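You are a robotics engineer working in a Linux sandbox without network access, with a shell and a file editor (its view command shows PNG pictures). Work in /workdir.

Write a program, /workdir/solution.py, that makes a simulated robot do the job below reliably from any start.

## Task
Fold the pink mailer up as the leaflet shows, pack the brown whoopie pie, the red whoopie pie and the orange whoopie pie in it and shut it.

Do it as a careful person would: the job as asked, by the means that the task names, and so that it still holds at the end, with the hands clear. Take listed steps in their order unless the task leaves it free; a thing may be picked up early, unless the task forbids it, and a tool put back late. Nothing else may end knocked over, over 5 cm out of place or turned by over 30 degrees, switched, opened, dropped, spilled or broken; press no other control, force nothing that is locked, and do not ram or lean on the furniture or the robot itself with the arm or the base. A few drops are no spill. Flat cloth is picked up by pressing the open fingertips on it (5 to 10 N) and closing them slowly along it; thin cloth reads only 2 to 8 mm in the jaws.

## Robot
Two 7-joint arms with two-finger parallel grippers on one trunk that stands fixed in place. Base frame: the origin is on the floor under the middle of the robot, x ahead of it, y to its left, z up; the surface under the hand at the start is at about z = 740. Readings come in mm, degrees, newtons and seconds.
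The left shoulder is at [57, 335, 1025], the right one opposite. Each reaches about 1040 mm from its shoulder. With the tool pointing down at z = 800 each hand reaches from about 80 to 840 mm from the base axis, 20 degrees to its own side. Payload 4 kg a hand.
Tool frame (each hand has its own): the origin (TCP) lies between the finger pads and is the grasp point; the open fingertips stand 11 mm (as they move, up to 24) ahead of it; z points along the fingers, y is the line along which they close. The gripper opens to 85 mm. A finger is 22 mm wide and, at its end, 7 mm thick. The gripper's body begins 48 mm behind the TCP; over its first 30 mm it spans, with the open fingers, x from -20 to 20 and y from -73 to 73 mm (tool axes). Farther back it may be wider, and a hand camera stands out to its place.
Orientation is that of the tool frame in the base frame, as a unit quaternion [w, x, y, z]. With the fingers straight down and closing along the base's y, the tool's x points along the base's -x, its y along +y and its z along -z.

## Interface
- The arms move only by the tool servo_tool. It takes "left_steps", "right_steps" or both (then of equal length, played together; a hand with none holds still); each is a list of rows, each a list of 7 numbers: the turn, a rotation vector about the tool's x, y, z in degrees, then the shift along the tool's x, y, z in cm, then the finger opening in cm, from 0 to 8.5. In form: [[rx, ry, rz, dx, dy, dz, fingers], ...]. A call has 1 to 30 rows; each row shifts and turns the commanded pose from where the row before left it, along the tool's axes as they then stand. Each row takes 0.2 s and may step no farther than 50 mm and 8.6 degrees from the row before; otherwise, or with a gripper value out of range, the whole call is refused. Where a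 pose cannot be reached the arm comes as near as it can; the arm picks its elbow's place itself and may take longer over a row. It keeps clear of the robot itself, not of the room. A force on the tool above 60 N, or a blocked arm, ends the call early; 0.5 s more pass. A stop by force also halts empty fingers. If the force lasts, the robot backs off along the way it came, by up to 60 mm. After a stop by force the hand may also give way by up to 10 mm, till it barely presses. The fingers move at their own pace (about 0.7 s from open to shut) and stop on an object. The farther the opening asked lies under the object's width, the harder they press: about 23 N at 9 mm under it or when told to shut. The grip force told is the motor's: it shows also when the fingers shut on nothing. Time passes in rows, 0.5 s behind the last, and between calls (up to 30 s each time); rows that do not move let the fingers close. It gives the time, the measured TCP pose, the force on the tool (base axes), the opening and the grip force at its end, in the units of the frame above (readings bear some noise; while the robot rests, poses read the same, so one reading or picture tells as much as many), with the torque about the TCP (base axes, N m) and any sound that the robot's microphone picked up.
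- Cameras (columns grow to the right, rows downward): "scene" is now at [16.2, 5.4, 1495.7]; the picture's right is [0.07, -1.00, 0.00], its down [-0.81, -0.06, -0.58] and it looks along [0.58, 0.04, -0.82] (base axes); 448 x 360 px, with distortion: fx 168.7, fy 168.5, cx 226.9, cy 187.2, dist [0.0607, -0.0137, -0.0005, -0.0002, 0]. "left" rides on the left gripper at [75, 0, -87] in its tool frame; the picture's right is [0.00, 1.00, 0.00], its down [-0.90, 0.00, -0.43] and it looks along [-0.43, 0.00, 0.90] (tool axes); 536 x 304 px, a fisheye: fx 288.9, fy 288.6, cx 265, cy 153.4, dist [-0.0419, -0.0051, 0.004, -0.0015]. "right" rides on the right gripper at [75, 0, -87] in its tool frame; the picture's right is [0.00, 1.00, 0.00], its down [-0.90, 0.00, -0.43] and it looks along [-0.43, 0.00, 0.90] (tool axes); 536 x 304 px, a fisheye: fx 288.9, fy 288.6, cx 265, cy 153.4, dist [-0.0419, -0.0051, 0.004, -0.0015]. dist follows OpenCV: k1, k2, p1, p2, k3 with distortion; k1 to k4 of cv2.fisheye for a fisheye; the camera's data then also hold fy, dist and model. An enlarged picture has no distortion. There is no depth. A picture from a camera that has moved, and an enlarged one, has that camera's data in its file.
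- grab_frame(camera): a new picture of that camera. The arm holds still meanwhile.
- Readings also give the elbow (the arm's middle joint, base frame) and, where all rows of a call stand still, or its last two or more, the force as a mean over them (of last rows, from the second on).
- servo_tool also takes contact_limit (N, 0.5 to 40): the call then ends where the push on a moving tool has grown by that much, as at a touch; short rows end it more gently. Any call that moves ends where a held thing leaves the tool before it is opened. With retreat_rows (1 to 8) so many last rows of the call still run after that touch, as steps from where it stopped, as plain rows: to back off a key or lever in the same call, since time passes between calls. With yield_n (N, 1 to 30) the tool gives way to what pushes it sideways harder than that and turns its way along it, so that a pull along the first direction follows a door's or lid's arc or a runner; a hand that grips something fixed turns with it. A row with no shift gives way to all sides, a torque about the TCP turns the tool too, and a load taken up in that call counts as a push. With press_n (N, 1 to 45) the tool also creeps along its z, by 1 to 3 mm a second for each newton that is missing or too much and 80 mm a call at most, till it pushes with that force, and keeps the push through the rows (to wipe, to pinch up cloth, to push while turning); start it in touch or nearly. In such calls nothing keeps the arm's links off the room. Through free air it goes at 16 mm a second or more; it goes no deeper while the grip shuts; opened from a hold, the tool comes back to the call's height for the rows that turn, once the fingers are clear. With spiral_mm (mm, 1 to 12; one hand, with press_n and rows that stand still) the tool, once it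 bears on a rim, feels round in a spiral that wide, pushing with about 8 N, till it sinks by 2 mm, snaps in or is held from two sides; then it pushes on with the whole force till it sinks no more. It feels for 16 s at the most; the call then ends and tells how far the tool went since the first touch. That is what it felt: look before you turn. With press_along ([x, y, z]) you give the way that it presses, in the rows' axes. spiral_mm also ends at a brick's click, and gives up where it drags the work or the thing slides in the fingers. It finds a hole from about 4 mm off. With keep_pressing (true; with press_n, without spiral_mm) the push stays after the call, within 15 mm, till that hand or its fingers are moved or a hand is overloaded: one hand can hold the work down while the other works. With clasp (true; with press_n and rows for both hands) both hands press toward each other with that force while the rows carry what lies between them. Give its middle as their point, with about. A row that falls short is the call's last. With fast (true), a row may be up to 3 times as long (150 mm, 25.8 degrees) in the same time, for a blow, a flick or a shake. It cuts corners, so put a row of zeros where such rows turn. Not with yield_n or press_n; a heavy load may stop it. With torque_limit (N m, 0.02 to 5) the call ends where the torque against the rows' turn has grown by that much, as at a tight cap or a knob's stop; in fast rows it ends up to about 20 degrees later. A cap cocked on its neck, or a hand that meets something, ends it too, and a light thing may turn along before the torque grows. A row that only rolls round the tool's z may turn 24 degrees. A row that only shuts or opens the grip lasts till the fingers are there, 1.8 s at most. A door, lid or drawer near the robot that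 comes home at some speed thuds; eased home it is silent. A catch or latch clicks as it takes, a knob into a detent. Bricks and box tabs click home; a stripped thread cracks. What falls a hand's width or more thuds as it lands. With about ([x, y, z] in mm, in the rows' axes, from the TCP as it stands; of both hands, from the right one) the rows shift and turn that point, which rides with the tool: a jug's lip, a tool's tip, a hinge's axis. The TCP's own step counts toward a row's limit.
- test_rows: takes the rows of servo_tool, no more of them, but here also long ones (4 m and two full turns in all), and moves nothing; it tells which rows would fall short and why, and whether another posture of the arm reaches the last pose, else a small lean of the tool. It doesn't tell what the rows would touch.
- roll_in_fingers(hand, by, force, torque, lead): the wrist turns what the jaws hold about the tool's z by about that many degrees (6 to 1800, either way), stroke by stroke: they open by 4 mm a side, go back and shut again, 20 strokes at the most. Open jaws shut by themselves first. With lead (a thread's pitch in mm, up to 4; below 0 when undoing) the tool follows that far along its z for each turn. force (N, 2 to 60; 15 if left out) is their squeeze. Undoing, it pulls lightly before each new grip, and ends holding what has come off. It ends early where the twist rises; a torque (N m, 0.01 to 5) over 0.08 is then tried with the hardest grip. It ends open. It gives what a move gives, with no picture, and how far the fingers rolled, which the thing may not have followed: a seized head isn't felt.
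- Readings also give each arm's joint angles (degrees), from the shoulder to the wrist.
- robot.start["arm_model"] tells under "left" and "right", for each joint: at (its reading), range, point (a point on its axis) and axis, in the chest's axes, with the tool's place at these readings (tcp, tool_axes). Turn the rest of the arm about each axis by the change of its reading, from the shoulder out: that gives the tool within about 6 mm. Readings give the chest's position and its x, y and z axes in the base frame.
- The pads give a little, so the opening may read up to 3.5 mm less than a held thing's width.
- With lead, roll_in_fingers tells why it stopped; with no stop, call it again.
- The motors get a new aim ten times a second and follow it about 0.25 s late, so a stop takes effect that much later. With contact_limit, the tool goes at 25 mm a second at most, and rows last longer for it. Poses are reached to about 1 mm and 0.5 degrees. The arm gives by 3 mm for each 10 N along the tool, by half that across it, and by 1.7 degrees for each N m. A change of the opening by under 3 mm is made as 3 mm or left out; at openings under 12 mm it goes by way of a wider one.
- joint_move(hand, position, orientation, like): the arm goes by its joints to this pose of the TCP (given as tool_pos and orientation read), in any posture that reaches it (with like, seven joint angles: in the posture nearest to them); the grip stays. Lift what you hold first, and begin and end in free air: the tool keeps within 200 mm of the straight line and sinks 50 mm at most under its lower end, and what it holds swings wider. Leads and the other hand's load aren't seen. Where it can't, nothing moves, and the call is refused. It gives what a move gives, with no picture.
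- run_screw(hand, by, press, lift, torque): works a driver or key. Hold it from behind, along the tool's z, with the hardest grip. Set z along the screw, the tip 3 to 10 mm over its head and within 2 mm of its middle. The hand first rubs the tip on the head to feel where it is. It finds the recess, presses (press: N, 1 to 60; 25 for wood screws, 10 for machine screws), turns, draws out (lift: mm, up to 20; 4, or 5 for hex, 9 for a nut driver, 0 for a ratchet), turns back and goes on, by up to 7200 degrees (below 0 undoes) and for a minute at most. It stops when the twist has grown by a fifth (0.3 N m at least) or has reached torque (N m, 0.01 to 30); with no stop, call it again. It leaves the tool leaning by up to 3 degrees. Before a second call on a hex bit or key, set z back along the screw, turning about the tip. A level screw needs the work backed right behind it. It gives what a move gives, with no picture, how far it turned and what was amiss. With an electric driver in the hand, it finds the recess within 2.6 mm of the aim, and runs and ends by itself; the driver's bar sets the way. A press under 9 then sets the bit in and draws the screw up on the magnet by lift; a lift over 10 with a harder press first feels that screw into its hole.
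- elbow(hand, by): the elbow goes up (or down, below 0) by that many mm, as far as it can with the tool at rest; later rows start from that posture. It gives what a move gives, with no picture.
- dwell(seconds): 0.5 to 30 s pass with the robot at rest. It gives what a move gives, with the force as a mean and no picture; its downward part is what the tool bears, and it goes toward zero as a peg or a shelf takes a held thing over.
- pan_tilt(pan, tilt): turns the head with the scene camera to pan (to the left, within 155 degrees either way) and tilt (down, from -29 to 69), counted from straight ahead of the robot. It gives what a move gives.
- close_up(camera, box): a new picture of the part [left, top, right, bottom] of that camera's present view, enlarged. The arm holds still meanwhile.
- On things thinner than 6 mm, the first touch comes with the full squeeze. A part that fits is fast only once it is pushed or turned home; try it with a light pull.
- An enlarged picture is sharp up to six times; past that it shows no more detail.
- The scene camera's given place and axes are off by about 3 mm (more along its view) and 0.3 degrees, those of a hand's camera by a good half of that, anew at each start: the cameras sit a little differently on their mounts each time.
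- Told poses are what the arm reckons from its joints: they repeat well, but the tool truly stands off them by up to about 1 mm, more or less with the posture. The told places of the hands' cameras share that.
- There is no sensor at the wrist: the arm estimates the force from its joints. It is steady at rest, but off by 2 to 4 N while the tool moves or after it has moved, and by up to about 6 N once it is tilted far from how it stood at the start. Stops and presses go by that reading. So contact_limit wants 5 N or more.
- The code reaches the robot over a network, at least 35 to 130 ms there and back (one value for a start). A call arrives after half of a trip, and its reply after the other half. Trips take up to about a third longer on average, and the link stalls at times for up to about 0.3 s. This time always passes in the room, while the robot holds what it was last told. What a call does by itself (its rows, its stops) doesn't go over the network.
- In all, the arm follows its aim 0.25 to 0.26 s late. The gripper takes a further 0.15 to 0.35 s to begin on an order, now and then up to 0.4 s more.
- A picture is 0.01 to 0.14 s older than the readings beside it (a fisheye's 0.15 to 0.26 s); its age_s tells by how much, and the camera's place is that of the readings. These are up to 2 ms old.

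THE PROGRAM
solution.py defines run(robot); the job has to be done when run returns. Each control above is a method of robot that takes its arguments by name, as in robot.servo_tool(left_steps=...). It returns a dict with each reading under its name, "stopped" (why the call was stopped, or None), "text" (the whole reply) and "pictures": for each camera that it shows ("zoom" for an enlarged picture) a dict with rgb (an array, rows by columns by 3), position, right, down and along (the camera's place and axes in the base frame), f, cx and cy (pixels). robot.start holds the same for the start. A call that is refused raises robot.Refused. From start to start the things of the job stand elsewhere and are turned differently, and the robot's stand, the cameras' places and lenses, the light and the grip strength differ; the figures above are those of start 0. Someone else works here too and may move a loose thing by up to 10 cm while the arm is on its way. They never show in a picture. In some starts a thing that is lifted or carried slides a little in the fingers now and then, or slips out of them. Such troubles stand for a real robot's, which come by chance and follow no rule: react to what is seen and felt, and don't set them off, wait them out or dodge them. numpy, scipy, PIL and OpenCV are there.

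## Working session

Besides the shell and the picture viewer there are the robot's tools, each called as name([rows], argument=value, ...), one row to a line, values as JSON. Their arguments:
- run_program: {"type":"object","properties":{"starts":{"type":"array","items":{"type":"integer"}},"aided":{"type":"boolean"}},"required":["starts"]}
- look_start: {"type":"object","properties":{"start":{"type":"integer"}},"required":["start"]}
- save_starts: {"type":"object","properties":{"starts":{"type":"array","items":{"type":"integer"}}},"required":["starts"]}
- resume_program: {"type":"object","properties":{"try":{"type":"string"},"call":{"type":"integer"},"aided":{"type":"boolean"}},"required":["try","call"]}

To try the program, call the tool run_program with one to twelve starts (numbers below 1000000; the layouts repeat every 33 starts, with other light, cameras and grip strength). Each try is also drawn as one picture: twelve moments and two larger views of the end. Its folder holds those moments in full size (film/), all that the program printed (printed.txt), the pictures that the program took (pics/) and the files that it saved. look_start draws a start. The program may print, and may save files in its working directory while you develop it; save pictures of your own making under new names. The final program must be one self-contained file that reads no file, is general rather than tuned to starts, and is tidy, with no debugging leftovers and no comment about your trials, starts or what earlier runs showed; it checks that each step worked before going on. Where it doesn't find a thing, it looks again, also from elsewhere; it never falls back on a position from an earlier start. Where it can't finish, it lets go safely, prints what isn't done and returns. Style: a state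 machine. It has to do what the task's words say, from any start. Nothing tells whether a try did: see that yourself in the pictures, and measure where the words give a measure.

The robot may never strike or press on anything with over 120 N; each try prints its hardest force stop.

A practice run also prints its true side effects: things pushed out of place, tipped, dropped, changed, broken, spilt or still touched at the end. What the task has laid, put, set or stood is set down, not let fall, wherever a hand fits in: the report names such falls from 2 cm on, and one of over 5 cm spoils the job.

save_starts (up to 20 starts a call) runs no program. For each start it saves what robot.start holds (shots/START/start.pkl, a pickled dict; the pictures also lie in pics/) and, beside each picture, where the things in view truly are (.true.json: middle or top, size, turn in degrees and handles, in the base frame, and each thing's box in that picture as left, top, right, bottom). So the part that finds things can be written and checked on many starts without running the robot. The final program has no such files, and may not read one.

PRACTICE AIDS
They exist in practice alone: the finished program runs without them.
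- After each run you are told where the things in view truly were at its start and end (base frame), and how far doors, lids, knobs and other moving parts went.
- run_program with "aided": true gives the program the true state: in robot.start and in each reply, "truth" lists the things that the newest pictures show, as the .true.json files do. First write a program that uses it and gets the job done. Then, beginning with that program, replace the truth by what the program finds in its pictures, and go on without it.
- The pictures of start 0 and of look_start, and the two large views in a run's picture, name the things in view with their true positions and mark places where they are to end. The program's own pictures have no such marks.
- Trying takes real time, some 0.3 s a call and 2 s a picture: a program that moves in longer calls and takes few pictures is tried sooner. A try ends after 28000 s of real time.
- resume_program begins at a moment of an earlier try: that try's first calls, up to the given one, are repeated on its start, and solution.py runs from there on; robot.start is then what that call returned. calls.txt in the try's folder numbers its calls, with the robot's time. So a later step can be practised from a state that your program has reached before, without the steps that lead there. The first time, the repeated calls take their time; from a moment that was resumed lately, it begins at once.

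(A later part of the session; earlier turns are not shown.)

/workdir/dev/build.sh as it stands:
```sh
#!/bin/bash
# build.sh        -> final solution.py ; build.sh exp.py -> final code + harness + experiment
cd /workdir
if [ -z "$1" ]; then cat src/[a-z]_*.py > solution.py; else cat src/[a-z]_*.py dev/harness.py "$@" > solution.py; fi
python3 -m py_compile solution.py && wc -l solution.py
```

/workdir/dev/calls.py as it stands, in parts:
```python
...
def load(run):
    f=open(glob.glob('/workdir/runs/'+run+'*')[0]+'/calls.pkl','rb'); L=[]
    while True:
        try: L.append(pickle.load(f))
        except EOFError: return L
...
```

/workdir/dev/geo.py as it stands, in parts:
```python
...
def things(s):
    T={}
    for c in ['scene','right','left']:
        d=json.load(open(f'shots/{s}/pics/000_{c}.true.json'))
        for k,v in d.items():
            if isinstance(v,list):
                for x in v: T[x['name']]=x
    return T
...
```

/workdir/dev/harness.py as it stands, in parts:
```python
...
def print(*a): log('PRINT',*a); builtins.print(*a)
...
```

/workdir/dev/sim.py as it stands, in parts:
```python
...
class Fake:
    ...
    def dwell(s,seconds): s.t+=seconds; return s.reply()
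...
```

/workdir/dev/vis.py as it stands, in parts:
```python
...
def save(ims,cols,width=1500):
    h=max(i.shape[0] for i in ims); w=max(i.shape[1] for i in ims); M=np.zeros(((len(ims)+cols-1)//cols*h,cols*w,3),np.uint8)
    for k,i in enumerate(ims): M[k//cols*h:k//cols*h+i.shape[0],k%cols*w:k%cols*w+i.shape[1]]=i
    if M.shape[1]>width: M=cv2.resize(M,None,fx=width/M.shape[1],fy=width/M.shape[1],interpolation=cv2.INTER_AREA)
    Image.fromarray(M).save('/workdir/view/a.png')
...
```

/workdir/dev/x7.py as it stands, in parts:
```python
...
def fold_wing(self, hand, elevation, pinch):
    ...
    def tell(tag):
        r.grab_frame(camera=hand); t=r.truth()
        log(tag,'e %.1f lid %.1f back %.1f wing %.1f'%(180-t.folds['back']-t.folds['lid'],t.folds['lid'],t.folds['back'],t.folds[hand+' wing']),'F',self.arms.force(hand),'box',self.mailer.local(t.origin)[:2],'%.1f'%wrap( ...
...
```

```bash
cd /workdir; for s in 147 142; do echo == $s; sed -n '/pack the brown/,/turn the left wing/p' runs/096_start$s/log.txt | cut -c1-220; done; grep -l "not in the fingers\|does not stay" runs/0[7-9]*/printed.txt runs/0[7-9]*/log.txt 2>/dev/null; grep -h "lift_pie" runs/08[0-9]*/log.txt runs/09*/log.txt | awk '{print $(NF-2), $NF}' | sort -n | awk '{a[int($2)]++} END{for(k in a)print k,a[k]}'
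```

```text
== 147
307 t537 == pack the brown pie
   317 t545 home_in_on_pie ['brown'] [710.5 121.4 785.7] 
   call 319 servo_tool ['stopped in row 2 (left hand): the held thing left the tool; the commanded pose is now the measured one']
   320 t549 lift_pie []  w 48.3 grip 1.5
   327 packed_pies [array([-28.,  22.])] truth []
   333 t566 look 511 -174 -90.3 mv 1  
333 t566 == pack the red pie
   339 t572 home_in_on_pie ['red'] [649.5 179.3 785.2] 
   call 342 servo_tool ['stopped in row 1 (left hand): the held thing left the tool; the commanded pose is now the measured one']
   call 343 servo_tool ['stopped in row 2 (left hand): the held thing left the tool; the commanded pose is now the measured one']
   343 t578 lift_pie []  w 49.6 grip 5.9
   call 349 servo_tool ['stopped in row 1 (left hand): the held thing left the tool; the commanded pose is now the measured one']
   350 t584 lift_pie []  w 48.3 grip 1.6
   357 packed_pies [array([28.9, 19.1]), array([-55.1,  20.7])] truth []
   363 t601 look 508 -174 -90.1 mv 3  
363 t601 == pack the orange pie
   369 t608 home_in_on_pie ['orange'] [588.8 236.6 784.4] 
   call 372 servo_tool ['stopped in row 2 (left hand): the held thing left the tool; the commanded pose is now the measured one']
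   372 t612 lift_pie []  w 46.4 grip 0.1
   377 t617 lift_pie []  w 48.3 grip 1.3
   384 packed_pies [array([60. , 23.1]), array([-56. ,  23.9]), array([ 0., -5.])] truth []
   387 t628 look 510 -174 -90.3 mv 3  
387 t628 == turn the left wing in
== 142
312 t581 == pack the brown pie
   322 t591 home_in_on_pie ['brown'] [480.6  45.  785.6] 
   call 324 servo_tool ['stopped in row 2 (left hand): the held thing left the tool; the commanded pose is now the measured one']
   325 t595 lift_pie []  w 48.5 grip 2.0
   332 packed_pies [array([-27.3,  19.6])] truth []
   338 t612 look 510 -233 -90.9 mv 1  
338 t612 == pack the red pie
   344 t619 home_in_on_pie ['red'] [559.9  72.6 785.2] 
   call 347 servo_tool ['stopped in row 2 (left hand): the held thing left the tool; the commanded pose is now the measured one']
   347 t623 lift_pie []  w 55.7 grip 1.8
   call 351 servo_tool ['stopped in row 2 (left hand): the held thing left the tool; the commanded pose is now the measured one']
   352 t630 lift_pie []  w 48.5 grip 0.9
   359 packed_pies [array([28.7, 20.4]), array([-56.3,  19.1])] truth []
   365 t648 look 510 -233 -90.9 mv 0  
365 t648 == pack the orange pie
   371 t655 home_in_on_pie ['orange'] [638.7 100.5 785. ] 
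   call 373 servo_tool ['stopped in row 2 (left hand): the held thing left the tool; the commanded pose is now the measured one']
   374 t659 lift_pie []  w 48.1 grip 1.4
   381 packed_pies [array([57.7, 17.9]), array([-56.3,  19.1]), array([-0.9, -6. ])] truth []
   384 t671 look 510 -233 -90.9 mv 0  
384 t671 == turn the left wing in
runs/073_start73/printed.txt
runs/074_start90/printed.txt
runs/074_start98/printed.txt
runs/078_start90/printed.txt
runs/095_start142/printed.txt
runs/095_start147/printed.txt
runs/073_start73/log.txt
runs/074_start90/log.txt
runs/074_start98/log.txt
runs/078_start90/log.txt
0 6
1 18
2 59
3 34
4 3
5 1
7 1
8 2
10 1
```

```bash
cd /workdir; ls runs/095_start142/pics | grep png | sed -n '/^3[5-9]/p;/^4[0-9]/p' | tr '\n' ' '; echo; awk '$1>=325 && $1<=450' runs/095_start142/calls.txt | tr '\n' ';' | sed 's/servo_tool/S/g; s/grab_frame/G/g; s/ s / /g'
```

```text
353_zoom.png 354_left.png 355_right.png 358_zoom.png 359_zoom.png 361_left.png 363_left.png 365_left.png 369_left.png 376_left.png 380_zoom.png 381_left.png 382_right.png 384_left.png 386_left.png 388_left.png 392_left.png 403_zoom.png 404_left.png 405_right.png 407_left.png 410_zoom.png 412_left.png 414_left.png 416_left.png 421_left.png 423_left.png 427_left.png 429_left.png 433_left.png 435_left.png 439_left.png 441_left.png 451_zoom.png 452_left.png 453_right.png 455_left.png 458_zoom.png 460_left.png 462_left.png 464_left.png 468_left.png 470_left.png 476_left.png 480_left.png 482_left.png 486_left.png 488_left.png 497_zoom.png 498_left.png 499_right.png 
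325 586.1 G;326 590.2 S;327 592.1 S;328 593.5 S;329 594.9 S;330 596.6 S;331 596.8 G;332 598.4 S;333 601.4 S;334 603.0 S;335 603.1 close_up;336 603.2 G;337 603.4 G;338 606.2 S;339 606.3 G;340 608.2 S;341 608.3 G;342 609.8 S;343 610.0 G;344 610.8 S;345 612.3 S;346 613.3 S;347 613.4 G;348 615.9 S;349 618.9 S;350 621.9 S;351 622.8 S;352 626.9 S;353 627.7 S;354 629.3 S;355 630.2 joint_move;356 631.0 joint_move;357 631.1 close_up;358 631.3 G;359 631.4 G;360 639.1 S;361 639.2 G;362 640.4 S;363 645.0 S;364 645.1 close_up;365 649.2 S;366 649.4 G;367 651.2 S;368 651.3 G;369 653.1 S;370 653.2 G;371 654.1 S;372 655.5 S;373 657.3 S;374 657.4 G;375 659.8 S;376 659.9 G;377 660.9 S;378 662.5 S;379 663.5 S;380 663.7 G;381 666.1 S;382 666.2 G;383 667.1 S;384 668.6 S;385 669.6 S;386 669.8 G;387 672.3 S;388 672.5 G;389 673.4 S;390 675.1 S;391 676.1 S;392 676.2 G;393 678.6 S;394 678.7 G;395 681.9 S;396 685.3 S;397 686.3 S;398 689.6 S;399 690.4 S;400 691.9 S;401 693.0 joint_move;402 693.9 joint_move;403 694.0 close_up;404 694.1 G;405 694.3 G;406 701.9 S;407 702.0 G;408 703.9 S;409 707.8 S;410 707.9 close_up;411 711.9 S;412 712.0 G;413 713.9 S;414 714.0 G;415 715.9 S;416 716.0 G;417 716.9 S;418 718.3 S;419 719.5 S;420 719.6 G;421 722.0 S;422 722.1 G;423 723.1 S;424 724.5 S;425 726.3 S;426 728.7 S;427 728.8 G;428 729.8 S;429 731.4 S;430 733.1 S;431 733.4 G;432 735.8 S;433 736.0 G;434 736.9 S;435 738.5 S;436 740.3 S;437 740.4 G;438 743.0 S;439 743.1 G;440 746.1 S;441 749.1 S;442 750.9 S;443 754.9 S;444 755.7 S;445 757.2 S;446 758.2 joint_move;447 759.2 joint_move;448 759.4 close_up;449 759.5 G;450 759.6 G;
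```

```bash
cd /workdir; cat dev/calls.py; cat dev/x9.py; cat dev/resume.py; python3 - <<'E'
import pickle,numpy as np
np.set_printoptions(precision=1,suppress=True,linewidth=200)
for s,rg in ((147,(315,324)),(147,(337,353)),(147,(368,380)),(142,(342,356))):
    f=open(f'runs/096_start{s}/calls.pkl','rb');print(s)
    while True:
        try:n,name,k,h,st,tx=pickle.load(f)
        except EOFError:break
        if rg[0]<=n<=rg[1]:
            L=h['left'];rows=k.get('left_steps',[])
            print(n,name,len(rows),[round(r[6]*10,1) for r in rows][:5],np.array(L[1]),np.array(L[3]),L[4],st and st[:30], repr(tx[:40]))
E
```

```text
import pickle,sys,glob,numpy as np
def load(run):
    f=open(glob.glob('/workdir/runs/'+run+'*')[0]+'/calls.pkl','rb'); L=[]
    while True:
        try: L.append(pickle.load(f))
        except EOFError: return L
if __name__=='__main__':
    np.set_printoptions(precision=0,suppress=True,linewidth=200)
    a,b=int(sys.argv[2]),int(sys.argv[3])
    for n,name,k,R,st,tx in load(sys.argv[1]):
        if a<=n<=b: print(n,name[:5],*['%s j%s p%s f%s'%(h[0],np.array(R[h][0]),np.array(R[h][1]),np.array(R[h][3])) for h in R if h[0] in sys.argv[4]],(st or '')[:30])
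def pack_pie(self,colour):
    a=self.arms
    def rd(): return ('S' if a.reading['stopped'] else '')+'%.1f/%.1f'%(a.opening(LEFT),a.reading['left_grip_force'])
    s=self.home_in_on_pie(colour); out=[]
    for i in range(8):
        Work.lift_pie(self,s); o=rd(); a.move({LEFT:[a.aim[LEFT]]*5}); o+=' '+rd()+(' L' if is_left_behind(self.eyes.from_hand(LEFT), s, self.FIRST_LIFT) else ''); out.append(o)
        self.set_pie_down()
        m=measure_sticker(self.eyes.from_hand(LEFT), s, 10)
        if m is not None: s=m
    log(colour,' | '.join(out))
    self.rise(LEFT,height=130)
for c in PIES: STATES['pack the %s pie'%c]=State(pack_pie,(c,))
_l=log
def log(*a):
    if not str(a[0]).startswith('   call'): _l(*a)
_s=Work.set_pie_down; EMPTY=[]
def set_pie_down(self): _s(self); EMPTY.append(self.arms.reading['left_grip_force'])
Work.set_pie_down=set_pie_down
def HOOK(name,J,r): log(EMPTY)
# resume.py TRYDIRPREFIX STATE [LAST] [extra.py] -> builds solution.py for resume; prints try and call
import sys,glob,base64,zlib,subprocess
d=glob.glob('/workdir/runs/'+sys.argv[1]+'*')[0]; f=sorted(glob.glob(d+'/state_*'+sys.argv[2]+'*.pkl'))[0]
open('/tmp/blob.py','w').write('BLOB=%r\nLAST=%r\n'%(base64.b64encode(zlib.compress(open(f,'rb').read())).decode(),sys.argv[3] if len(sys.argv)>3 else None))
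subprocess.run(['/workdir/dev/build.sh','/tmp/blob.py',*sys.argv[4:]]); print(d.split('/')[-1],f.split('/')[-1])
147
316 servo_tool 4 [70.0, 70.0, 70.0, 70.0] [706.4 122.3 777.4] [0.  1.2 0.8] 70.1 None 't: 545.0\nleft_tool_pos: [706.4, 122.3, 7'
318 servo_tool 1 [70.0] [706.5 122.2 777.8] [-0.2  1.1  0.6] 70.1 None 't: 545.8\nleft_tool_pos: [706.5, 122.2, 7'
319 servo_tool 2 [47.5, 47.5] [706.4 122.  777.4] [-0.6  0.2  0.1] 48.3 stopped in row 2 (left hand):  't: 548.0\nleft_tool_pos: [706.4, 122.0, 7'
320 servo_tool 2 [47.5, 47.5] [706.1 121.5 789.1] [-1.1  0.7 -1.3] 48.3 None 't: 548.9\nleft_tool_pos: [706.1, 121.5, 7'
322 servo_tool 22 [47.5, 47.5, 47.5, 47.5, 47.5] [ 526.4 -145.1  812.8] [-1.1  0.1 -0.1] 48.3 None 't: 554.2\nleft_tool_pos: [526.4, -145.1, '
323 servo_tool 6 [47.5, 47.5, 47.5, 47.5, 47.5] [ 526.7 -145.2  771.4] [-0.4  0.4  0. ] 48.3 None 't: 555.9\nleft_tool_pos: [526.7, -145.2, '
324 servo_tool 4 [56.0, 56.0, 56.0, 56.0] [ 526.7 -145.1  770.4] [-0.1 -0.1  0.5] 56.0 None 't: 557.2\nleft_tool_pos: [526.7, -145.1, '
147
338 servo_tool 4 [70.0, 70.0, 70.0, 70.0] [644.8 177.9 777. ] [-1.6  1.1  1.2] 70.1 None 't: 572.5\nleft_tool_pos: [644.8, 177.9, 7'
340 servo_tool 1 [70.0] [644.9 179.1 777.3] [-1.6  1.   1. ] 70.1 None 't: 573.3\nleft_tool_pos: [644.9, 179.1, 7'
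341 servo_tool 2 [47.5, 47.5] [645.2 179.1 777.8] [-1.1  0.5  0.7] 57.6 None 't: 575.3\nleft_tool_pos: [645.2, 179.1, 7'
342 servo_tool 2 [47.5, 47.5] [645.4 179.1 782.4] [-1.6  0.6 -0.6] 49.9 stopped in row 1 (left hand):  't: 575.8\nleft_tool_pos: [645.4, 179.1, 7'
343 servo_tool 2 [47.5, 47.5] [645.1 179.1 789.2] [-1.1  0.9  0.3] 49.6 stopped in row 2 (left hand):  't: 577.5\nleft_tool_pos: [645.1, 179.1, 7'
345 servo_tool 6 [47.5, 47.5, 70.0, 70.0, 70.0] [645.  179.4 776.9] [-1.2  0.6  0.2] 70.1 None 't: 579.8\nleft_tool_pos: [645.0, 179.4, 7'
347 servo_tool 1 [70.0] [644.9 178.4 776.9] [-1.4  0.6 -0.1] 70.1 None 't: 580.7\nleft_tool_pos: [644.9, 178.4, 7'
348 servo_tool 2 [47.5, 47.5] [644.8 178.5 777.3] [-1.7  0.5  0. ] 48.0 None 't: 582.6\nleft_tool_pos: [644.8, 178.5, 7'
349 servo_tool 2 [47.5, 47.5] [645.  178.1 782. ] [-1.1  0.9 -1. ] 48.3 stopped in row 1 (left hand):  't: 583.1\nleft_tool_pos: [645.0, 178.1, 7'
350 servo_tool 2 [47.5, 47.5] [645.7 178.3 789.2] [-0.3  0.9 -1.6] 48.3 None 't: 584.1\nleft_tool_pos: [645.7, 178.3, 7'
352 servo_tool 23 [47.5, 47.5, 47.5, 47.5, 47.5] [ 524.8 -201.7  813.1] [ 0.   0.3 -0.6] 48.3 None 't: 589.4\nleft_tool_pos: [524.8, -201.7, '
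353 servo_tool 6 [47.5, 47.5, 47.5, 47.5, 47.5] [ 525.3 -201.6  772. ] [-1.  -0.4 -0.3] 48.3 None 't: 591.1\nleft_tool_pos: [525.3, -201.6, '
147
368 servo_tool 4 [70.0, 70.0, 70.0, 70.0] [583.7 237.4 777.2] [0.3 1.1 1. ] 70.1 None 't: 607.6\nleft_tool_pos: [583.7, 237.4, 7'
370 servo_tool 1 [70.0] [584.8 237.4 777.2] [-0.8  1.   0.7] 70.1 None 't: 608.4\nleft_tool_pos: [584.8, 237.4, 7'
371 servo_tool 2 [47.5, 47.5] [584.7 237.4 777.5] [-0.9  1.1  1.5] 47.7 None 't: 610.4\nleft_tool_pos: [584.7, 237.4, 7'
372 servo_tool 2 [47.5, 47.5] [584.7 237.6 789.7] [-1.   0.8 -0.8] 46.4 stopped in row 2 (left hand):  't: 611.5\nleft_tool_pos: [584.7, 237.6, 7'
373 servo_tool 6 [47.5, 47.5, 70.0, 70.0, 70.0] [584.1 236.1 777. ] [-0.6  0.7  0.4] 70.4 None 't: 613.6\nleft_tool_pos: [584.1, 236.1, 7'
375 servo_tool 1 [70.0] [582.9 236.2 777. ] [-0.2  0.5 -0.2] 70.4 None 't: 614.5\nleft_tool_pos: [582.9, 236.2, 7'
376 servo_tool 2 [47.5, 47.5] [582.9 235.9 777.4] [0.1 0.1 0.5] 48.3 None 't: 615.8\nleft_tool_pos: [582.9, 235.9, 7'
377 servo_tool 2 [47.5, 47.5] [582.3 235.7 788.8] [-0.8  0.4 -1.1] 48.3 None 't: 616.7\nleft_tool_pos: [582.3, 235.7, 7'
379 servo_tool 23 [47.5, 47.5, 47.5, 47.5, 47.5] [ 496.7 -174.2  812.3] [-0.7 -0.4  0.4] 48.3 None 't: 622.0\nleft_tool_pos: [496.7, -174.2, '
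380 servo_tool 6 [47.5, 47.5, 47.5, 47.5, 47.5] [ 496.9 -174.   771.2] [-1.1  0.  -0.5] 48.3 None 't: 623.9\nleft_tool_pos: [496.9, -174.0, '
142
343 servo_tool 4 [70.0, 70.0, 70.0, 70.0] [555.1  72.7 778. ] [0.2 0.3 0.1] 70.9 None 't: 618.9\nleft_tool_pos: [555.1, 72.7, 77'
345 servo_tool 1 [70.0] [555.4  73.  777.3] [-0.2  0.   0. ] 70.9 None 't: 619.8\nleft_tool_pos: [555.4, 73.0, 77'
346 servo_tool 2 [47.5, 47.5] [555.2  73.  777.6] [-0.6  0.   0.7] 48.8 None 't: 621.3\nleft_tool_pos: [555.2, 73.0, 77'
347 servo_tool 2 [47.5, 47.5] [556.2  73.2 788.9] [-0.7  0.6 -1.8] 55.7 stopped in row 2 (left hand):  't: 622.6\nleft_tool_pos: [556.2, 73.2, 78'
348 servo_tool 6 [47.5, 47.5, 70.0, 70.0, 70.0] [555.3  72.6 777. ] [0.  0.9 0.6] 69.9 None 't: 625.0\nleft_tool_pos: [555.3, 72.6, 77'
350 servo_tool 1 [70.0] [555.1  71.5 777.4] [0.3 1.5 0.5] 69.9 None 't: 626.0\nleft_tool_pos: [555.1, 71.5, 77'
351 servo_tool 2 [47.5, 47.5] [555.1  71.7 776.5] [-0.1  1.4 -0.2] 48.5 stopped in row 2 (left hand):  't: 629.0\nleft_tool_pos: [555.1, 71.7, 77'
352 servo_tool 3 [47.5, 47.5, 47.5] [555.2  72.4 788.4] [-0.9  1.3 -1.7] 48.5 None 't: 630.2\nleft_tool_pos: [555.2, 72.4, 78'
354 servo_tool 20 [47.5, 47.5, 47.5, 47.5, 47.5] [ 523.9 -260.4  812.9] [-1.   1.  -0.7] 48.5 None 't: 635.2\nleft_tool_pos: [523.9, -260.4, '
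355 servo_tool 6 [47.5, 47.5, 47.5, 47.5, 47.5] [ 524.  -260.9  772.2] [-1.1  0.3 -0.6] 48.5 None 't: 637.0\nleft_tool_pos: [524.0, -260.9, '
356 servo_tool 4 [56.0, 56.0, 56.0, 56.0] [ 523.5 -261.4  770.7] [-0.5  0.1  0. ] 56.0 None 't: 638.5\nleft_tool_pos: [523.5, -261.4, '
```

```bash
cd /workdir; python3 - <<'E'
from PIL import Image
d='runs/095_start142/pics/'
fs=['359_zoom','392_left','410_zoom','416_left','421_left','423_left','427_left','429_left','433_left']
o=Image.new('RGB',(1350,770))
for k,f in enumerate(fs):
    i=Image.open(d+f+'.png'); i.thumbnail((450,256)); o.paste(i,(k%3*450,k//3*257))
o.save('view/a.png')
E
for r in 073_start73 074_start90 074_start98 078_start90; do echo $r; cat runs/$r/printed.txt; done
```

```text
073_start73
Could not pack the brown pie: the pie is not in the fingers
The mailer is folded up, packed and shut.
074_start90
Could not pack the red pie: the pie is not in the fingers
Could not pack the red pie: the pie is not in the fingers
Could not pack the orange pie: the pie is not in the fingers
Could not pack the orange pie: the pie is not in the fingers
The mailer is folded up, packed and shut.
074_start98
Could not pack the red pie: the pie is not in the fingers
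Could not pack the orange pie: the pie is not in the fingers
Could not tuck the flap in: the crease of the lid panel rests at 47 degrees
The mailer is folded up, packed and shut.
078_start90
Could not pack the red pie: the red pie does not stay in the fingers
Could not pack the orange pie: the orange pie does not stay in the fingers
```

View /workdir/view/a.png

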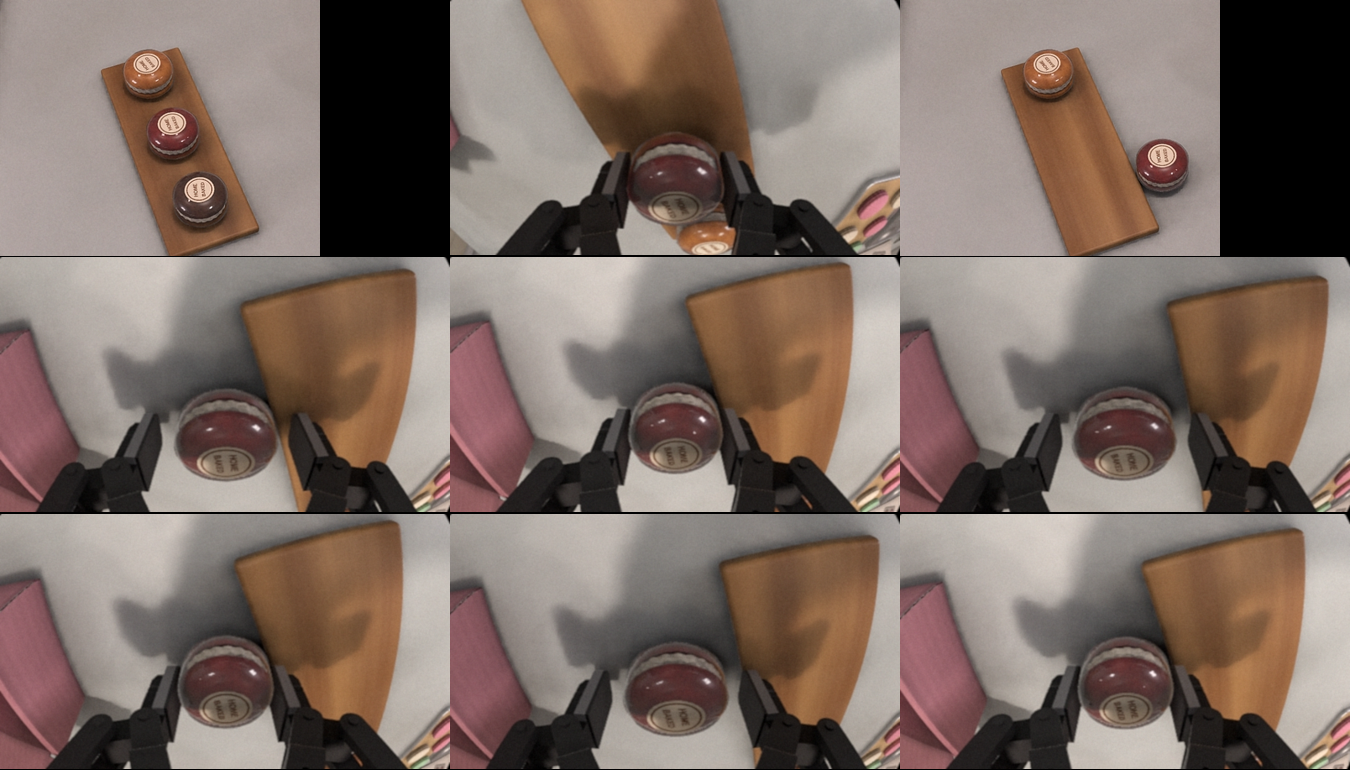

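```bash
cd /workdir; cat src/d_table.py; cat src/f_eyes.py; cat dev/geo.py | head -30
```

```text
# ---------------------------------------------------------------------------------------------------
# The table, and where the mailer can go on it
# ---------------------------------------------------------------------------------------------------

BENCH_X, BENCH_Y = 505, -170  # where both hands reach all round the box
BALANCE = vec(0, 52, 0)  # the flat blank's centre of mass
SNATCH = 80  # the length of a quick pull


def table_edge(view, height, inward, offsets, stations):
    """The line along which the bright table top ends, as its inward normal and its offset, or None."""
    best = (0.04, None)
    for angle in np.arange(-8, 8.1, 0.5):
        normal = turn_z(angle) @ inward
        line = offsets[:, None, None] * normal + stations[:, None] * np.cross(EZ, normal) + height * EZ
        pixels = np.array([view.project(line + depth * normal) for depth in (-3, 4, 20)])
        outside, rim, top = np.log(view.sample(view.green, pixels) + 1e-3)
        drop = np.minimum(np.minimum(rim, top) - outside, 0.5) - np.minimum(2 * np.abs(rim - top), 0.5)
        bare = (top > -0.6) & (view.sample(view.pinkness, pixels[1:]).max(0) < 0.4) & view.shows(pixels[0])
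        scores = np.where(bare, np.maximum(drop, 0), 0).mean(1)
        if scores.max() > best[0]:
            best = (scores.max(), (normal, offsets[scores.argmax()]))
    return best[1]


class Table:
    """The table seen from above: its near edges and how far each spot lies from what stands on it."""

    CORNER = vec(200, -600)
    CELLS = (220, 260)
    CELL = 4.0

    def __init__(self, view, mailer):
        self.front = table_edge(view, mailer.z, EX, np.arange(260, 620, 1.5), np.arange(-400, 150, 10))
        if self.front is None:
            raise Trouble("the table's front edge is not to be seen")
        self.right = table_edge(view, mailer.z, EY, np.arange(-580, -200, 2), -self.front[1] - np.arange(20, 440, 8))
        cells = np.stack(np.meshgrid(*map(np.arange, self.CELLS)), -1)
        spots = np.dstack([self.CORNER + self.CELL * cells, np.full(cells.shape[:2], mailer.z)])
        pixels = view.project(spots)
        colour = np.log(cv2.GaussianBlur(view.sample(view.rgb, pixels), (0, 0), 0.8) + 0.05)
        contrast = cv2.morphologyEx(colour, cv2.MORPH_GRADIENT, np.ones((3, 3))).max(-1)
        card = np.isfinite(mailer.first_hit(view.eye, spots.reshape(-1, 3))).reshape(contrast.shape)
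        ignored = (cv2.dilate(card.astype(np.uint8), np.ones((7, 7))) > 0) | (self.margin(spots) < 20)
        taken = ((contrast > 0.14) & view.shows(pixels) & ~ignored).astype(np.uint8)
        _, labels, stats, _ = cv2.connectedComponentsWithStats(taken)
        taken &= stats[labels, cv2.CC_STAT_AREA] > 60
        taken = cv2.morphologyEx(taken, cv2.MORPH_CLOSE, cv2.getStructuringElement(cv2.MORPH_ELLIPSE, (15, 15)))
        outside, inside = (cv2.distanceTransform(mask, cv2.DIST_L2, 5) for mask in (1 - taken, taken))
        self.distances = (np.minimum(outside, 100) - inside + 1) * self.CELL

    def margin(self, points):
        """How far points lie inside the table's edges."""
        return np.min([points @ normal - offset for normal, offset in filter(None, (self.front, self.right))], 0)

    def room(self, points):
        """How far points lie from the nearest thing on the table; below zero within it."""
        cells = (points[..., :2] - self.CORNER) / self.CELL
        return View.sample(self.distances, np.clip(cells, 0, vec(*self.CELLS) - 1))

    def crowding(self, mailer, xs, ys):
        """How deep things reach into a rectangle of the mailer's frame."""
        spots = np.stack(np.meshgrid(np.linspace(*xs, 24), np.linspace(*ys, 24), 0), -1).reshape(-1, 3)
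        return max(0.0, -float(self.room(mailer.world(spots)).min()))

    def square_place(self, mailer, inset, y):
        """The mailer with its front to the table's edge and its middle inset mm from it."""
        normal, offset = self.front
        x = (offset + inset - y * normal[1]) / normal[0]
        return mailer.moved(x, y, np.degrees(np.arctan2(normal[1], normal[0])) - 90)

    def bench_inset(self):
        """How far from the edge the box stands once its front wall is up."""
        return max(85, BENCH_X - self.front[1])

    def folding_place(self, mailer):
        """Where the blank lies with its front wall over the edge and the hands have most room round it."""
        def cost(y):
            first, later = (self.square_place(mailer, inset, y) for inset in (52, self.bench_inset()))
            return (self.crowding(first, (-160, 160), (0, 280)) + self.crowding(first, (-245, 245), (-100, 120))
                    + self.crowding(later, (-225, 225), (-140, 140)) + self.crowding(later, (-160, 160), (0, 200))
                    + self.crowding(later, (-268, 268), (-65, 65))
                    + max(0, -self.margin(first.world((130, 0, 0)))) + 0.1 * abs(y - BENCH_Y))

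        return self.square_place(mailer, 52, min(np.arange(-330, -100, 5), key=cost))

    def escape(self, mailer):
        """Where to pull the flat blank to get it out from under what may rest on its rim, or None."""
        def room(place):
            return self.room(place.world(PATTERN.point[~PATTERN.creased])).min()

        def worth(way):
            near, far = (mailer.shifted(*distance * way) for distance in (30, SNATCH))
            return 2 * room(near) + room(far) - max(0, 90 - self.margin(far.world(BALANCE)))

        if room(mailer) > 18:
            return None
        return mailer.shifted(*SNATCH * max((vec(cos(a), sin(a)) for a in range(0, 360, 10)), key=worth))

    def route(self, start, goal):
        """Places of the flat blank that slide it to a spot with room, turn it there and slide it to the goal."""
        first, last = (vec(*mailer.world(BALANCE)[:2], mailer.yaw) for mailer in (start, goal))
        rim = (PATTERN.point[~PATTERN.creased][::4] - BALANCE)[:, :2] @ (1, 1j)
        spots = np.stack(np.meshgrid(np.arange(-40, 241, 20), np.arange(-200, 201, 20)), -1).reshape(-1, 2)
        spots = np.vstack([first[:2], last[:2] + spots])
        turn = wrap(goal.yaw - start.yaw)
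        corners = np.array([(first, (*spot, first[2]), (*spot, first[2] + angle), (*last[:2], first[2] + angle))
                            for spot in spots for angle in (turn, turn - 360 * np.sign(turn))])
        lengths = np.linalg.norm(np.diff(corners, axis=1) * (1, 1, 3), axis=2)
        places = np.linspace(corners[:, :-1], corners[:, 1:], 24, axis=2)
        points = (places[..., :2] @ (1, 1j))[..., None] + np.exp(1j * np.radians(places[..., 2:])) * rim
        squeeze = np.maximum(0, 25 - self.room(np.stack([points.real, points.imag], -1))).max(-1)
        margin = self.margin(places * (1, 1, 0))
        risk = squeeze ** 2 + np.maximum(0, 85 - margin) ** 2 + np.maximum(0, 180 - margin)
        best = ((40 + risk).mean(2) * lengths).sum(1).argmin()
        legs = zip(corners[best], corners[best, 1:], lengths[best])
        way = np.vstack([first] + [np.linspace(a, b, int(length / 6) + 2)[1:] for a, b, length in legs if length])
        return [start.moved(*(vec(x, y, 0) - turn_z(yaw) @ BALANCE)[:2], yaw) for x, y, yaw in way]


class Eyes:
    """Takes pictures with the three cameras."""

    def __init__(self, robot):
        self.robot = robot
        self.cameras = {name: Camera(name) for name in ("scene", *HANDS)}
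        for hand in HANDS:
            self.cameras[hand].grey = table_colour(robot.start["pictures"][hand]["rgb"])
        self.overview = None

    def turn_head(self, pan, tilt):
        self.robot.pan_tilt(pan=pan, tilt=tilt)
        self.overview = View(self.robot.grab_frame(camera="scene")["pictures"]["scene"], Camera("scene"))

    def from_hand(self, hand):
        return View(self.robot.grab_frame(camera=hand)["pictures"][hand], self.cameras[hand])

    def from_head(self, points):
        """The head camera's picture, enlarged till the points just fit in."""
        pixels = np.clip(self.overview.project(np.asarray(points, float)), 0, self.overview.size - 1)
        box = [int(v) for v in (*pixels.min(0), *pixels.max(0) + 1)]
        return View(self.robot.close_up(camera="scene", box=box)["pictures"]["zoom"], self.cameras["scene"])

    def on_mailer(self, mailer, border=25):
        points = mailer.place(PATTERN.panel, PATTERN.point)
        return self.from_head(np.vstack([points + (dx, dy, 0) for dx in (-border, border) for dy in (-border, border)]))
import json,pickle,numpy as np,cv2,collections,ast,glob
def things(s):
    T={}
    for c in ['scene','right','left']:
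        d=json.load(open(f'shots/{s}/pics/000_{c}.true.json'))
        for k,v in d.items():
            if isinstance(v,list):
                for x in v: T[x['name']]=x
    return T
def pose(T):
    m=T['pink mailer']; c=np.array(m['centre'][:2]); y=np.radians(m['yaw'])
    return c,y
if __name__=='__main__':
  acc=collections.defaultdict(list)
  for s in range(33):
    T=things(s); c,y=pose(T)
    R=np.array([[np.cos(y),-np.sin(y)],[np.sin(y),np.cos(y)]])
    for n,t in T.items():
        if 'mailer' not in n: continue
        for k in ['centre','pivot','top']:
            if k in t: acc[n,k].append(list(R.T@(np.array(t[k][:2])-c))+[t[k][2]])
        if 'handles' in t: acc[n,'handle'].append(list(R.T@(np.array(t['handles'][0][:2])-c))+[t['handles'][0][2]])
        if 'now' in t: acc[n,'now'].append([t['now'],*t['shut_open']])
  for k in sorted(acc): print(k,len(acc[k]),np.round(np.mean(acc[k],0),1),np.round(np.std(acc[k],0),1))
```

```bash
cd /workdir; python3 - <<'E'
import glob,pickle,numpy as np,sys,json
sys.path.insert(0,'dev')
from geo import things
box={}
for f in sorted(glob.glob('runs/0[6-9]*/state_*pack_the_brown*.pkl')):
    s=int(f.split('start')[1].split('/')[0]); 
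    try: d=pickle.load(open(f,'rb'))
    except Exception as e: continue
    m=d['mailer']; box[s%33]=(m['x'],m['y'],m['yaw'])
for s in range(33):
    T=things(s)
    P={c:T.get(c+' whoopie pie') for c in('brown','red','orange')}
    print(s,' '.join('%s %4.0f %4.0f'%(c[0],*p['centre'][:2]) for c,p in P.items() if p),'| box',np.round(box.get(s,0)))
E
```

```text
0 b  563  235 r  646  220 o  729  206 | box [ 508. -177.  -92.]
1 b  677  277 r  685  194 o  693  110 | box [ 510. -176.  -91.]
2 b  562  164 r  534   85 o  505    6 | box [ 511. -272.  -92.]
3 b  711  137 r  704  221 o  698  305 | box [ 511. -176.  -92.]
4 b  496  225 r  572  188 o  647  151 | box [ 510. -175.  -90.]
5 b  662  218 r  622  145 o  581   71 | box [ 540. -206.  -93.]
6 b  700  186 r  663  111 o  626   35 | box [ 514. -251.  -93.]
7 b  430  139 r  509  168 o  587  198 | box [ 513. -171.  -94.]
8 b  543  159 r  626  165 o  710  170 | box [ 510. -177.  -92.]
9 b  705  147 r  634  192 o  563  237 | box [ 507. -174.  -90.]
10 b  482   45 r  561   73 o  641  100 | box [ 510. -233.  -91.]
11 b  571  154 r  642  198 o  713  243 | box [ 513. -172.  -92.]
12 b  553  142 r  628  178 o  704  214 | box [ 513. -170.  -91.]
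13 b  899  136 r  819  160 o  739  185 | box [ 539. -176.  -92.]
14 b  595  153 r  678  140 o  761  127 | box [ 509. -174.  -90.]
15 b  713  123 r  651  181 o  590  238 | box [ 511. -174.  -90.]
16 b  525  230 r  605  255 o  686  280 | box [ 511. -171.  -89.]
17 b  658   90 r  599  150 o  540  209 | box [ 514. -189.  -94.]
18 b  844  196 r  760  190 o  677  184 | box [ 537. -174.  -92.]
19 b  543  138 r  620  104 o  696   70 | box [ 512. -216.  -91.]
20 b  760   -9 r  707   57 o  655  123 | box [ 508. -198.  -92.]
21 b  695  242 r  777  224 o  859  206 | box [ 536. -174.  -93.]
22 b  724  241 r  645  213 o  566  185 | box [ 512. -170.  -89.]
23 b  683  269 r  670  186 o  658  103 | box [ 512. -174.  -93.]
24 b  658  238 r  581  203 o  504  169 | box [ 508. -177.  -92.]
25 b  512  154 r  595  146 o  679  139 | box [ 511. -184.  -90.]
26 b  611  106 r  652  180 o  693  253 | box [ 514. -173.  -94.]
27 b  711  111 r  644  162 o  577  213 | box [ 509. -177.  -92.]
28 b  752  138 r  728  219 o  704  299 | box [ 586. -173.  -91.]
29 b  755   84 r  671   96 o  588  108 | box [ 511. -176.  -90.]
30 b  581  157 r  657  121 o  733   85 | box [ 511. -174.  -90.]
31 b  638  242 r  556  225 o  473  208 | box [ 508. -174.  -90.]
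32 b  748  186 r  682  135 o  615   84 | box [ 510. -220.  -88.]
```

```bash
cd /workdir; python3 - <<'E'
import sys,collections
sys.path.insert(0,'dev')
from geo import things
c=collections.Counter()
for s in range(33):
    for n in things(s):
        if 'mailer' not in n or 'leaflet' in n: c[n]+=1
print(c)
E
python3 - <<'E'
import glob,pickle,numpy as np,sys,cv2
sys.path.insert(0,'/workdir/dev')
import os; os.chdir('/workdir')
from geo import things
D={}
for f in sorted(glob.glob('runs/0[6-9]*/state_*pack_the_brown*.pkl')):
    s=int(f.split('start')[1].split('/')[0])
    try: D[s%33]=pickle.load(open(f,'rb'))
    except Exception: pass
tiles=[]
for s in range(33):
    d=D[s]; dist=d['table']['distances'].astype(np.float32)
    im=np.where(dist[...,None]<=4,(90,90,90),(230,230,230)).astype(np.uint8)
    def px(p): return tuple(int(v) for v in (np.array(p[:2])-(200,-600))/4)
    T=things(s)
    for c,col in(('brown',(20,50,100)),('red',(0,0,255)),('orange',(0,150,255))): cv2.circle(im,px(T[c+' whoopie pie']['centre']),7,col,-1)
    m=d['mailer']; cv2.rectangle(im,px((m['x']-52,m['y']-104)),px((m['x']+52,m['y']+104)),(180,120,255),-1)
    cv2.line(im,px((m['x']+70,m['y']-141)),px((m['x']+70,m['y']+141)),(180,60,255),3)
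    im=np.ascontiguousarray(np.rot90(im[60:,40:])[:,::-1]); cv2.putText(im,str(s),(3,175),0,.5,(0,0,0)); tiles.append(cv2.copyMakeBorder(im,1,1,1,1,0))
tiles+= [tiles[0]*0]*2
cv2.imwrite('view/a.png',np.vstack([np.hstack(tiles[r*7:r*7+7]) for r in range(5)]))
E
```

```text
Counter({'brown whoopie pie': 33, 'red whoopie pie': 33, 'orange whoopie pie': 33, 'serving board': 25, 'berry cream round': 12, 'vanilla cream round': 3, 'small lined tray': 1})
```

View /workdir/view/a.png

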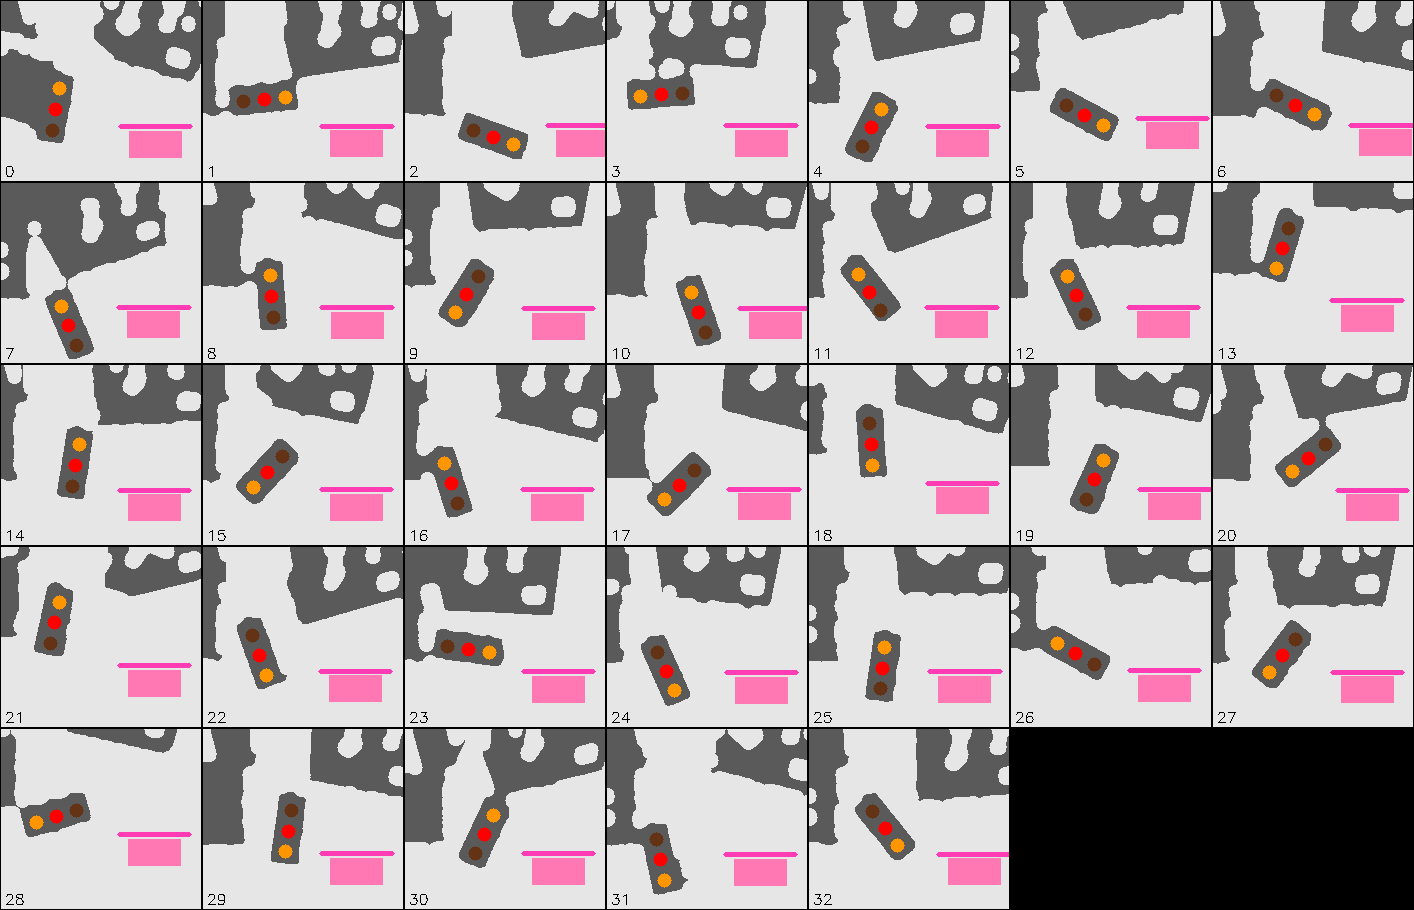

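```bash
cd /workdir; cat > solution.py <<'E'
def run(robot):
    robot.dwell(seconds=0.5)
E
cat src/c_vision.py | sed -n 1,140p
```

```text
# ---------------------------------------------------------------------------------------------------
# Pictures, and fitting the mailer to them
# ---------------------------------------------------------------------------------------------------

PINK = 0.22  # (red + blue) / 2 over green, less one, of the card once the table is made grey


def table_colour(rgb):
    """The commonest bright, nearly grey colour of a picture."""
    pixels = cv2.blur(rgb.astype(np.float32), (5, 5))[::2, ::2].reshape(-1, 3) + 1
    tint = np.log(pixels[:, (0, 2)] / pixels[:, 1:2])
    usable = (pixels[:, 1] > 0.6 * np.percentile(pixels[:, 1], 95)) & (np.abs(tint).max(1) < 0.25)
    if usable.sum() < 100:
        return vec(180, 180, 180)
    pixels, tint = pixels[usable], tint[usable]
    counts, reds, blues = np.histogram2d(*tint.T, bins=50, range=[(-0.25, 0.25)] * 2)
    i, j = np.unravel_index(cv2.GaussianBlur(counts, (0, 0), 1.2).argmax(), counts.shape)
    return np.median(pixels[np.abs(tint - (reds[i], blues[j])).max(1) < 0.04], axis=0)


class Camera:
    """What is learnt of a camera: its colour cast and how it sits on its mount."""

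    def __init__(self, name):
        self.name = name
        self.grey = None
        self.error = np.zeros(6)  # shift (mm) and turn (degrees) in the camera's own axes
        self.doubt = vec(3, 3, 5, 0.3, 0.3, 0.3) * (1 if name == "scene" else 0.6)


class View:
    """One picture with its camera's place."""

    def __init__(self, picture, camera):
        if camera.grey is None:
            camera.grey = table_colour(picture["rgb"])
        self.camera, self.picture = camera, picture
        self.rgb = (picture["rgb"] / camera.grey).astype(np.float32)
        self.size = vec(*self.rgb.shape[1::-1])
        self.focal = vec(picture["f"], picture.get("fy", picture["f"]))
        self.centre = vec(picture["cx"], picture["cy"]) - 0.5
        self.told_axes = np.column_stack([picture[key] for key in ("right", "down", "along")])
        smooth = cv2.GaussianBlur(self.rgb, (0, 0), 0.7)
        self.magenta = (smooth[..., 0] + smooth[..., 2]) / 2 - smooth[..., 1]
        self.green = smooth[..., 1] + 0.04
        self.pinkness = self.magenta / self.green / PINK

    @property
    def eye(self):
        return self.picture["position"] + self.told_axes @ self.camera.error[:3]

    @property
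    def axes(self):
        return self.told_axes @ rotation(self.camera.error[3:])

    def distort(self, q):
        """Picture coordinates, over the focal length, of directions in the camera's axes."""
        model, k = self.picture.get("model"), self.picture.get("dist")
        if model == "fisheye":
            radius = np.linalg.norm(q[..., :2], axis=-1, keepdims=True) + 1e-9
            angle = np.minimum(np.arctan2(radius, q[..., 2:]), 1.5)
            return q[..., :2] / radius * angle * np.polyval([*k[::-1], 1], angle ** 2)
        flat = q[..., :2] / np.maximum(q[..., 2:], 1e-3)
        if model != "radial":
            return flat
        a, b = flat[..., 0], flat[..., 1]
        square = np.minimum(a * a + b * b, 4)
        gain = np.polyval([k[4], k[1], k[0], 1], square)
        return np.stack([a * gain + 2 * k[2] * a * b + k[3] * (square + 2 * a * a),
                         b * gain + k[2] * (square + 2 * b * b) + 2 * k[3] * a * b], -1)

    def project(self, points):
        return self.distort((points - self.eye) @ self.axes) * self.focal + self.centre

    def shows(self, pixels, margin=3):
        return ((pixels > margin) & (pixels < self.size - 1 - margin)).all(-1)

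    @staticmethod
    def sample(layer, pixels):
        flat = pixels.reshape(-1, 2).astype(np.float32)
        padded = np.zeros((-(-max(len(flat), 1) // 1024) * 1024, 2), np.float32)
        padded[:len(flat)] = np.clip(flat, -1e4, 1e4)
        values = cv2.remap(layer, padded.reshape(-1, 1024, 2), None, cv2.INTER_LINEAR)
        return values.reshape(-1, *layer.shape[2:])[:len(flat)].reshape(pixels.shape[:-1] + layer.shape[2:])


class Edges:
    """The points of the mailer at which a view should show pink on one side only."""

    def __init__(self, view, mailer):
        panel, creased = PATTERN.panel, PATTERN.creased
        turns, eye = mailer.frames()[0][panel], view.eye
        middle = mailer.place(panel, PATTERN.point)
        outward, along = (np.einsum("nij,nj->ni", turns, v) for v in (PATTERN.outward, PATTERN.along))
        sight, normal = unit(eye - middle), turns[:, :, 2]
        across = unit(np.cross(along, sight))
        across *= np.sign((across * outward).sum(1))[:, None]
        facing = (normal * sight).sum(1)
        offset = HALF_CARD * np.where(creased[:, None], across, np.sign(facing)[:, None] * normal)
        place = middle + offset
        distance = np.linalg.norm(place - eye, axis=1)
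        pixel = view.project(place)
        band = ~creased & ((outward * sight).sum(1) > 0.55)  # the corrugated cut edge is turned to the camera
        clear = np.isinf(mailer.first_hit(eye, place + 2 * across))
        clear &= np.isinf(mailer.first_hit(eye, place + 4 * across))
        valid = view.shows(pixel) & (np.abs(facing) > 0.15) & (band | clear)
        for shift in (-3, 2.5):
            valid &= mailer.first_hit(eye, place + shift * across, panel) > distance - 3
        self.view, self.panel = view, panel[valid]
        self.point = (PATTERN.point + np.einsum("nij,ni->nj", turns, offset))[valid]
        self.pixel = pixel[valid]
        self.tangent = view.project((place + along)[valid]) - self.pixel
        step = view.project((place + across)[valid]) - self.pixel
        normal = unit(self.tangent[:, ::-1] * (1, -1))
        scale = (normal * step).sum(1)
        self.normal, self.scale = normal * np.sign(scale)[:, None], np.abs(scale)  # scale: pixels per mm

    def measure(self, reach):
        """Look up to reach mm to either side of each point for the end of the pink."""
        view = self.view
        pitch = np.maximum(0.5, self.scale / 3)[:, None]
        half = int(np.ceil(reach * (self.scale[:, None] / pitch).max(initial=1))) + 4
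        shifts = np.arange(-half, half + 1) * pitch
        pixels = self.pixel[:, None] + shifts[..., None] * self.normal[:, None]
        lanes = pixels + vec(-2, -1, 0, 1, 2)[:, None, None, None] * self.tangent[:, None]
        magenta, green = (view.sample(layer, lanes).mean(0) for layer in (view.magenta, view.green))
        inside, outside = magenta[:, :-8], np.minimum(magenta[:, 8:], magenta[:, 7:-1])
        fall = magenta[:, 3:-5] - magenta[:, 5:-3]
        gap = shifts[:, 4:-4] / self.scale[:, None]
        good = (inside > 0.45 * PINK * green[:, :-8]) & (outside < 0.5 * inside) & (fall > 0.2 * inside)
        good &= (np.abs(gap) < reach) & view.shows(pixels[:, :-8], 0) & view.shows(pixels[:, 8:], 0)
        good &= (fall >= np.roll(fall, 1, 1)) & (fall > np.roll(fall, -1, 1))
        best = np.where(good, np.abs(gap), np.inf).argmin(1)
        rows = np.arange(len(best))
        before, peak, after = (fall[rows, np.clip(best + k, 0, fall.shape[1] - 1)] for k in (-1, 0, 1))
        fine = np.clip(0.5 * (before - after) / np.minimum(before - 2 * peak + after, -1e-6), -1, 1)
        self.found = good[rows, best]
        self.seen = self.pixel + (shifts[rows, best + 4] + fine * pitch[:, 0])[:, None] * self.normal
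```

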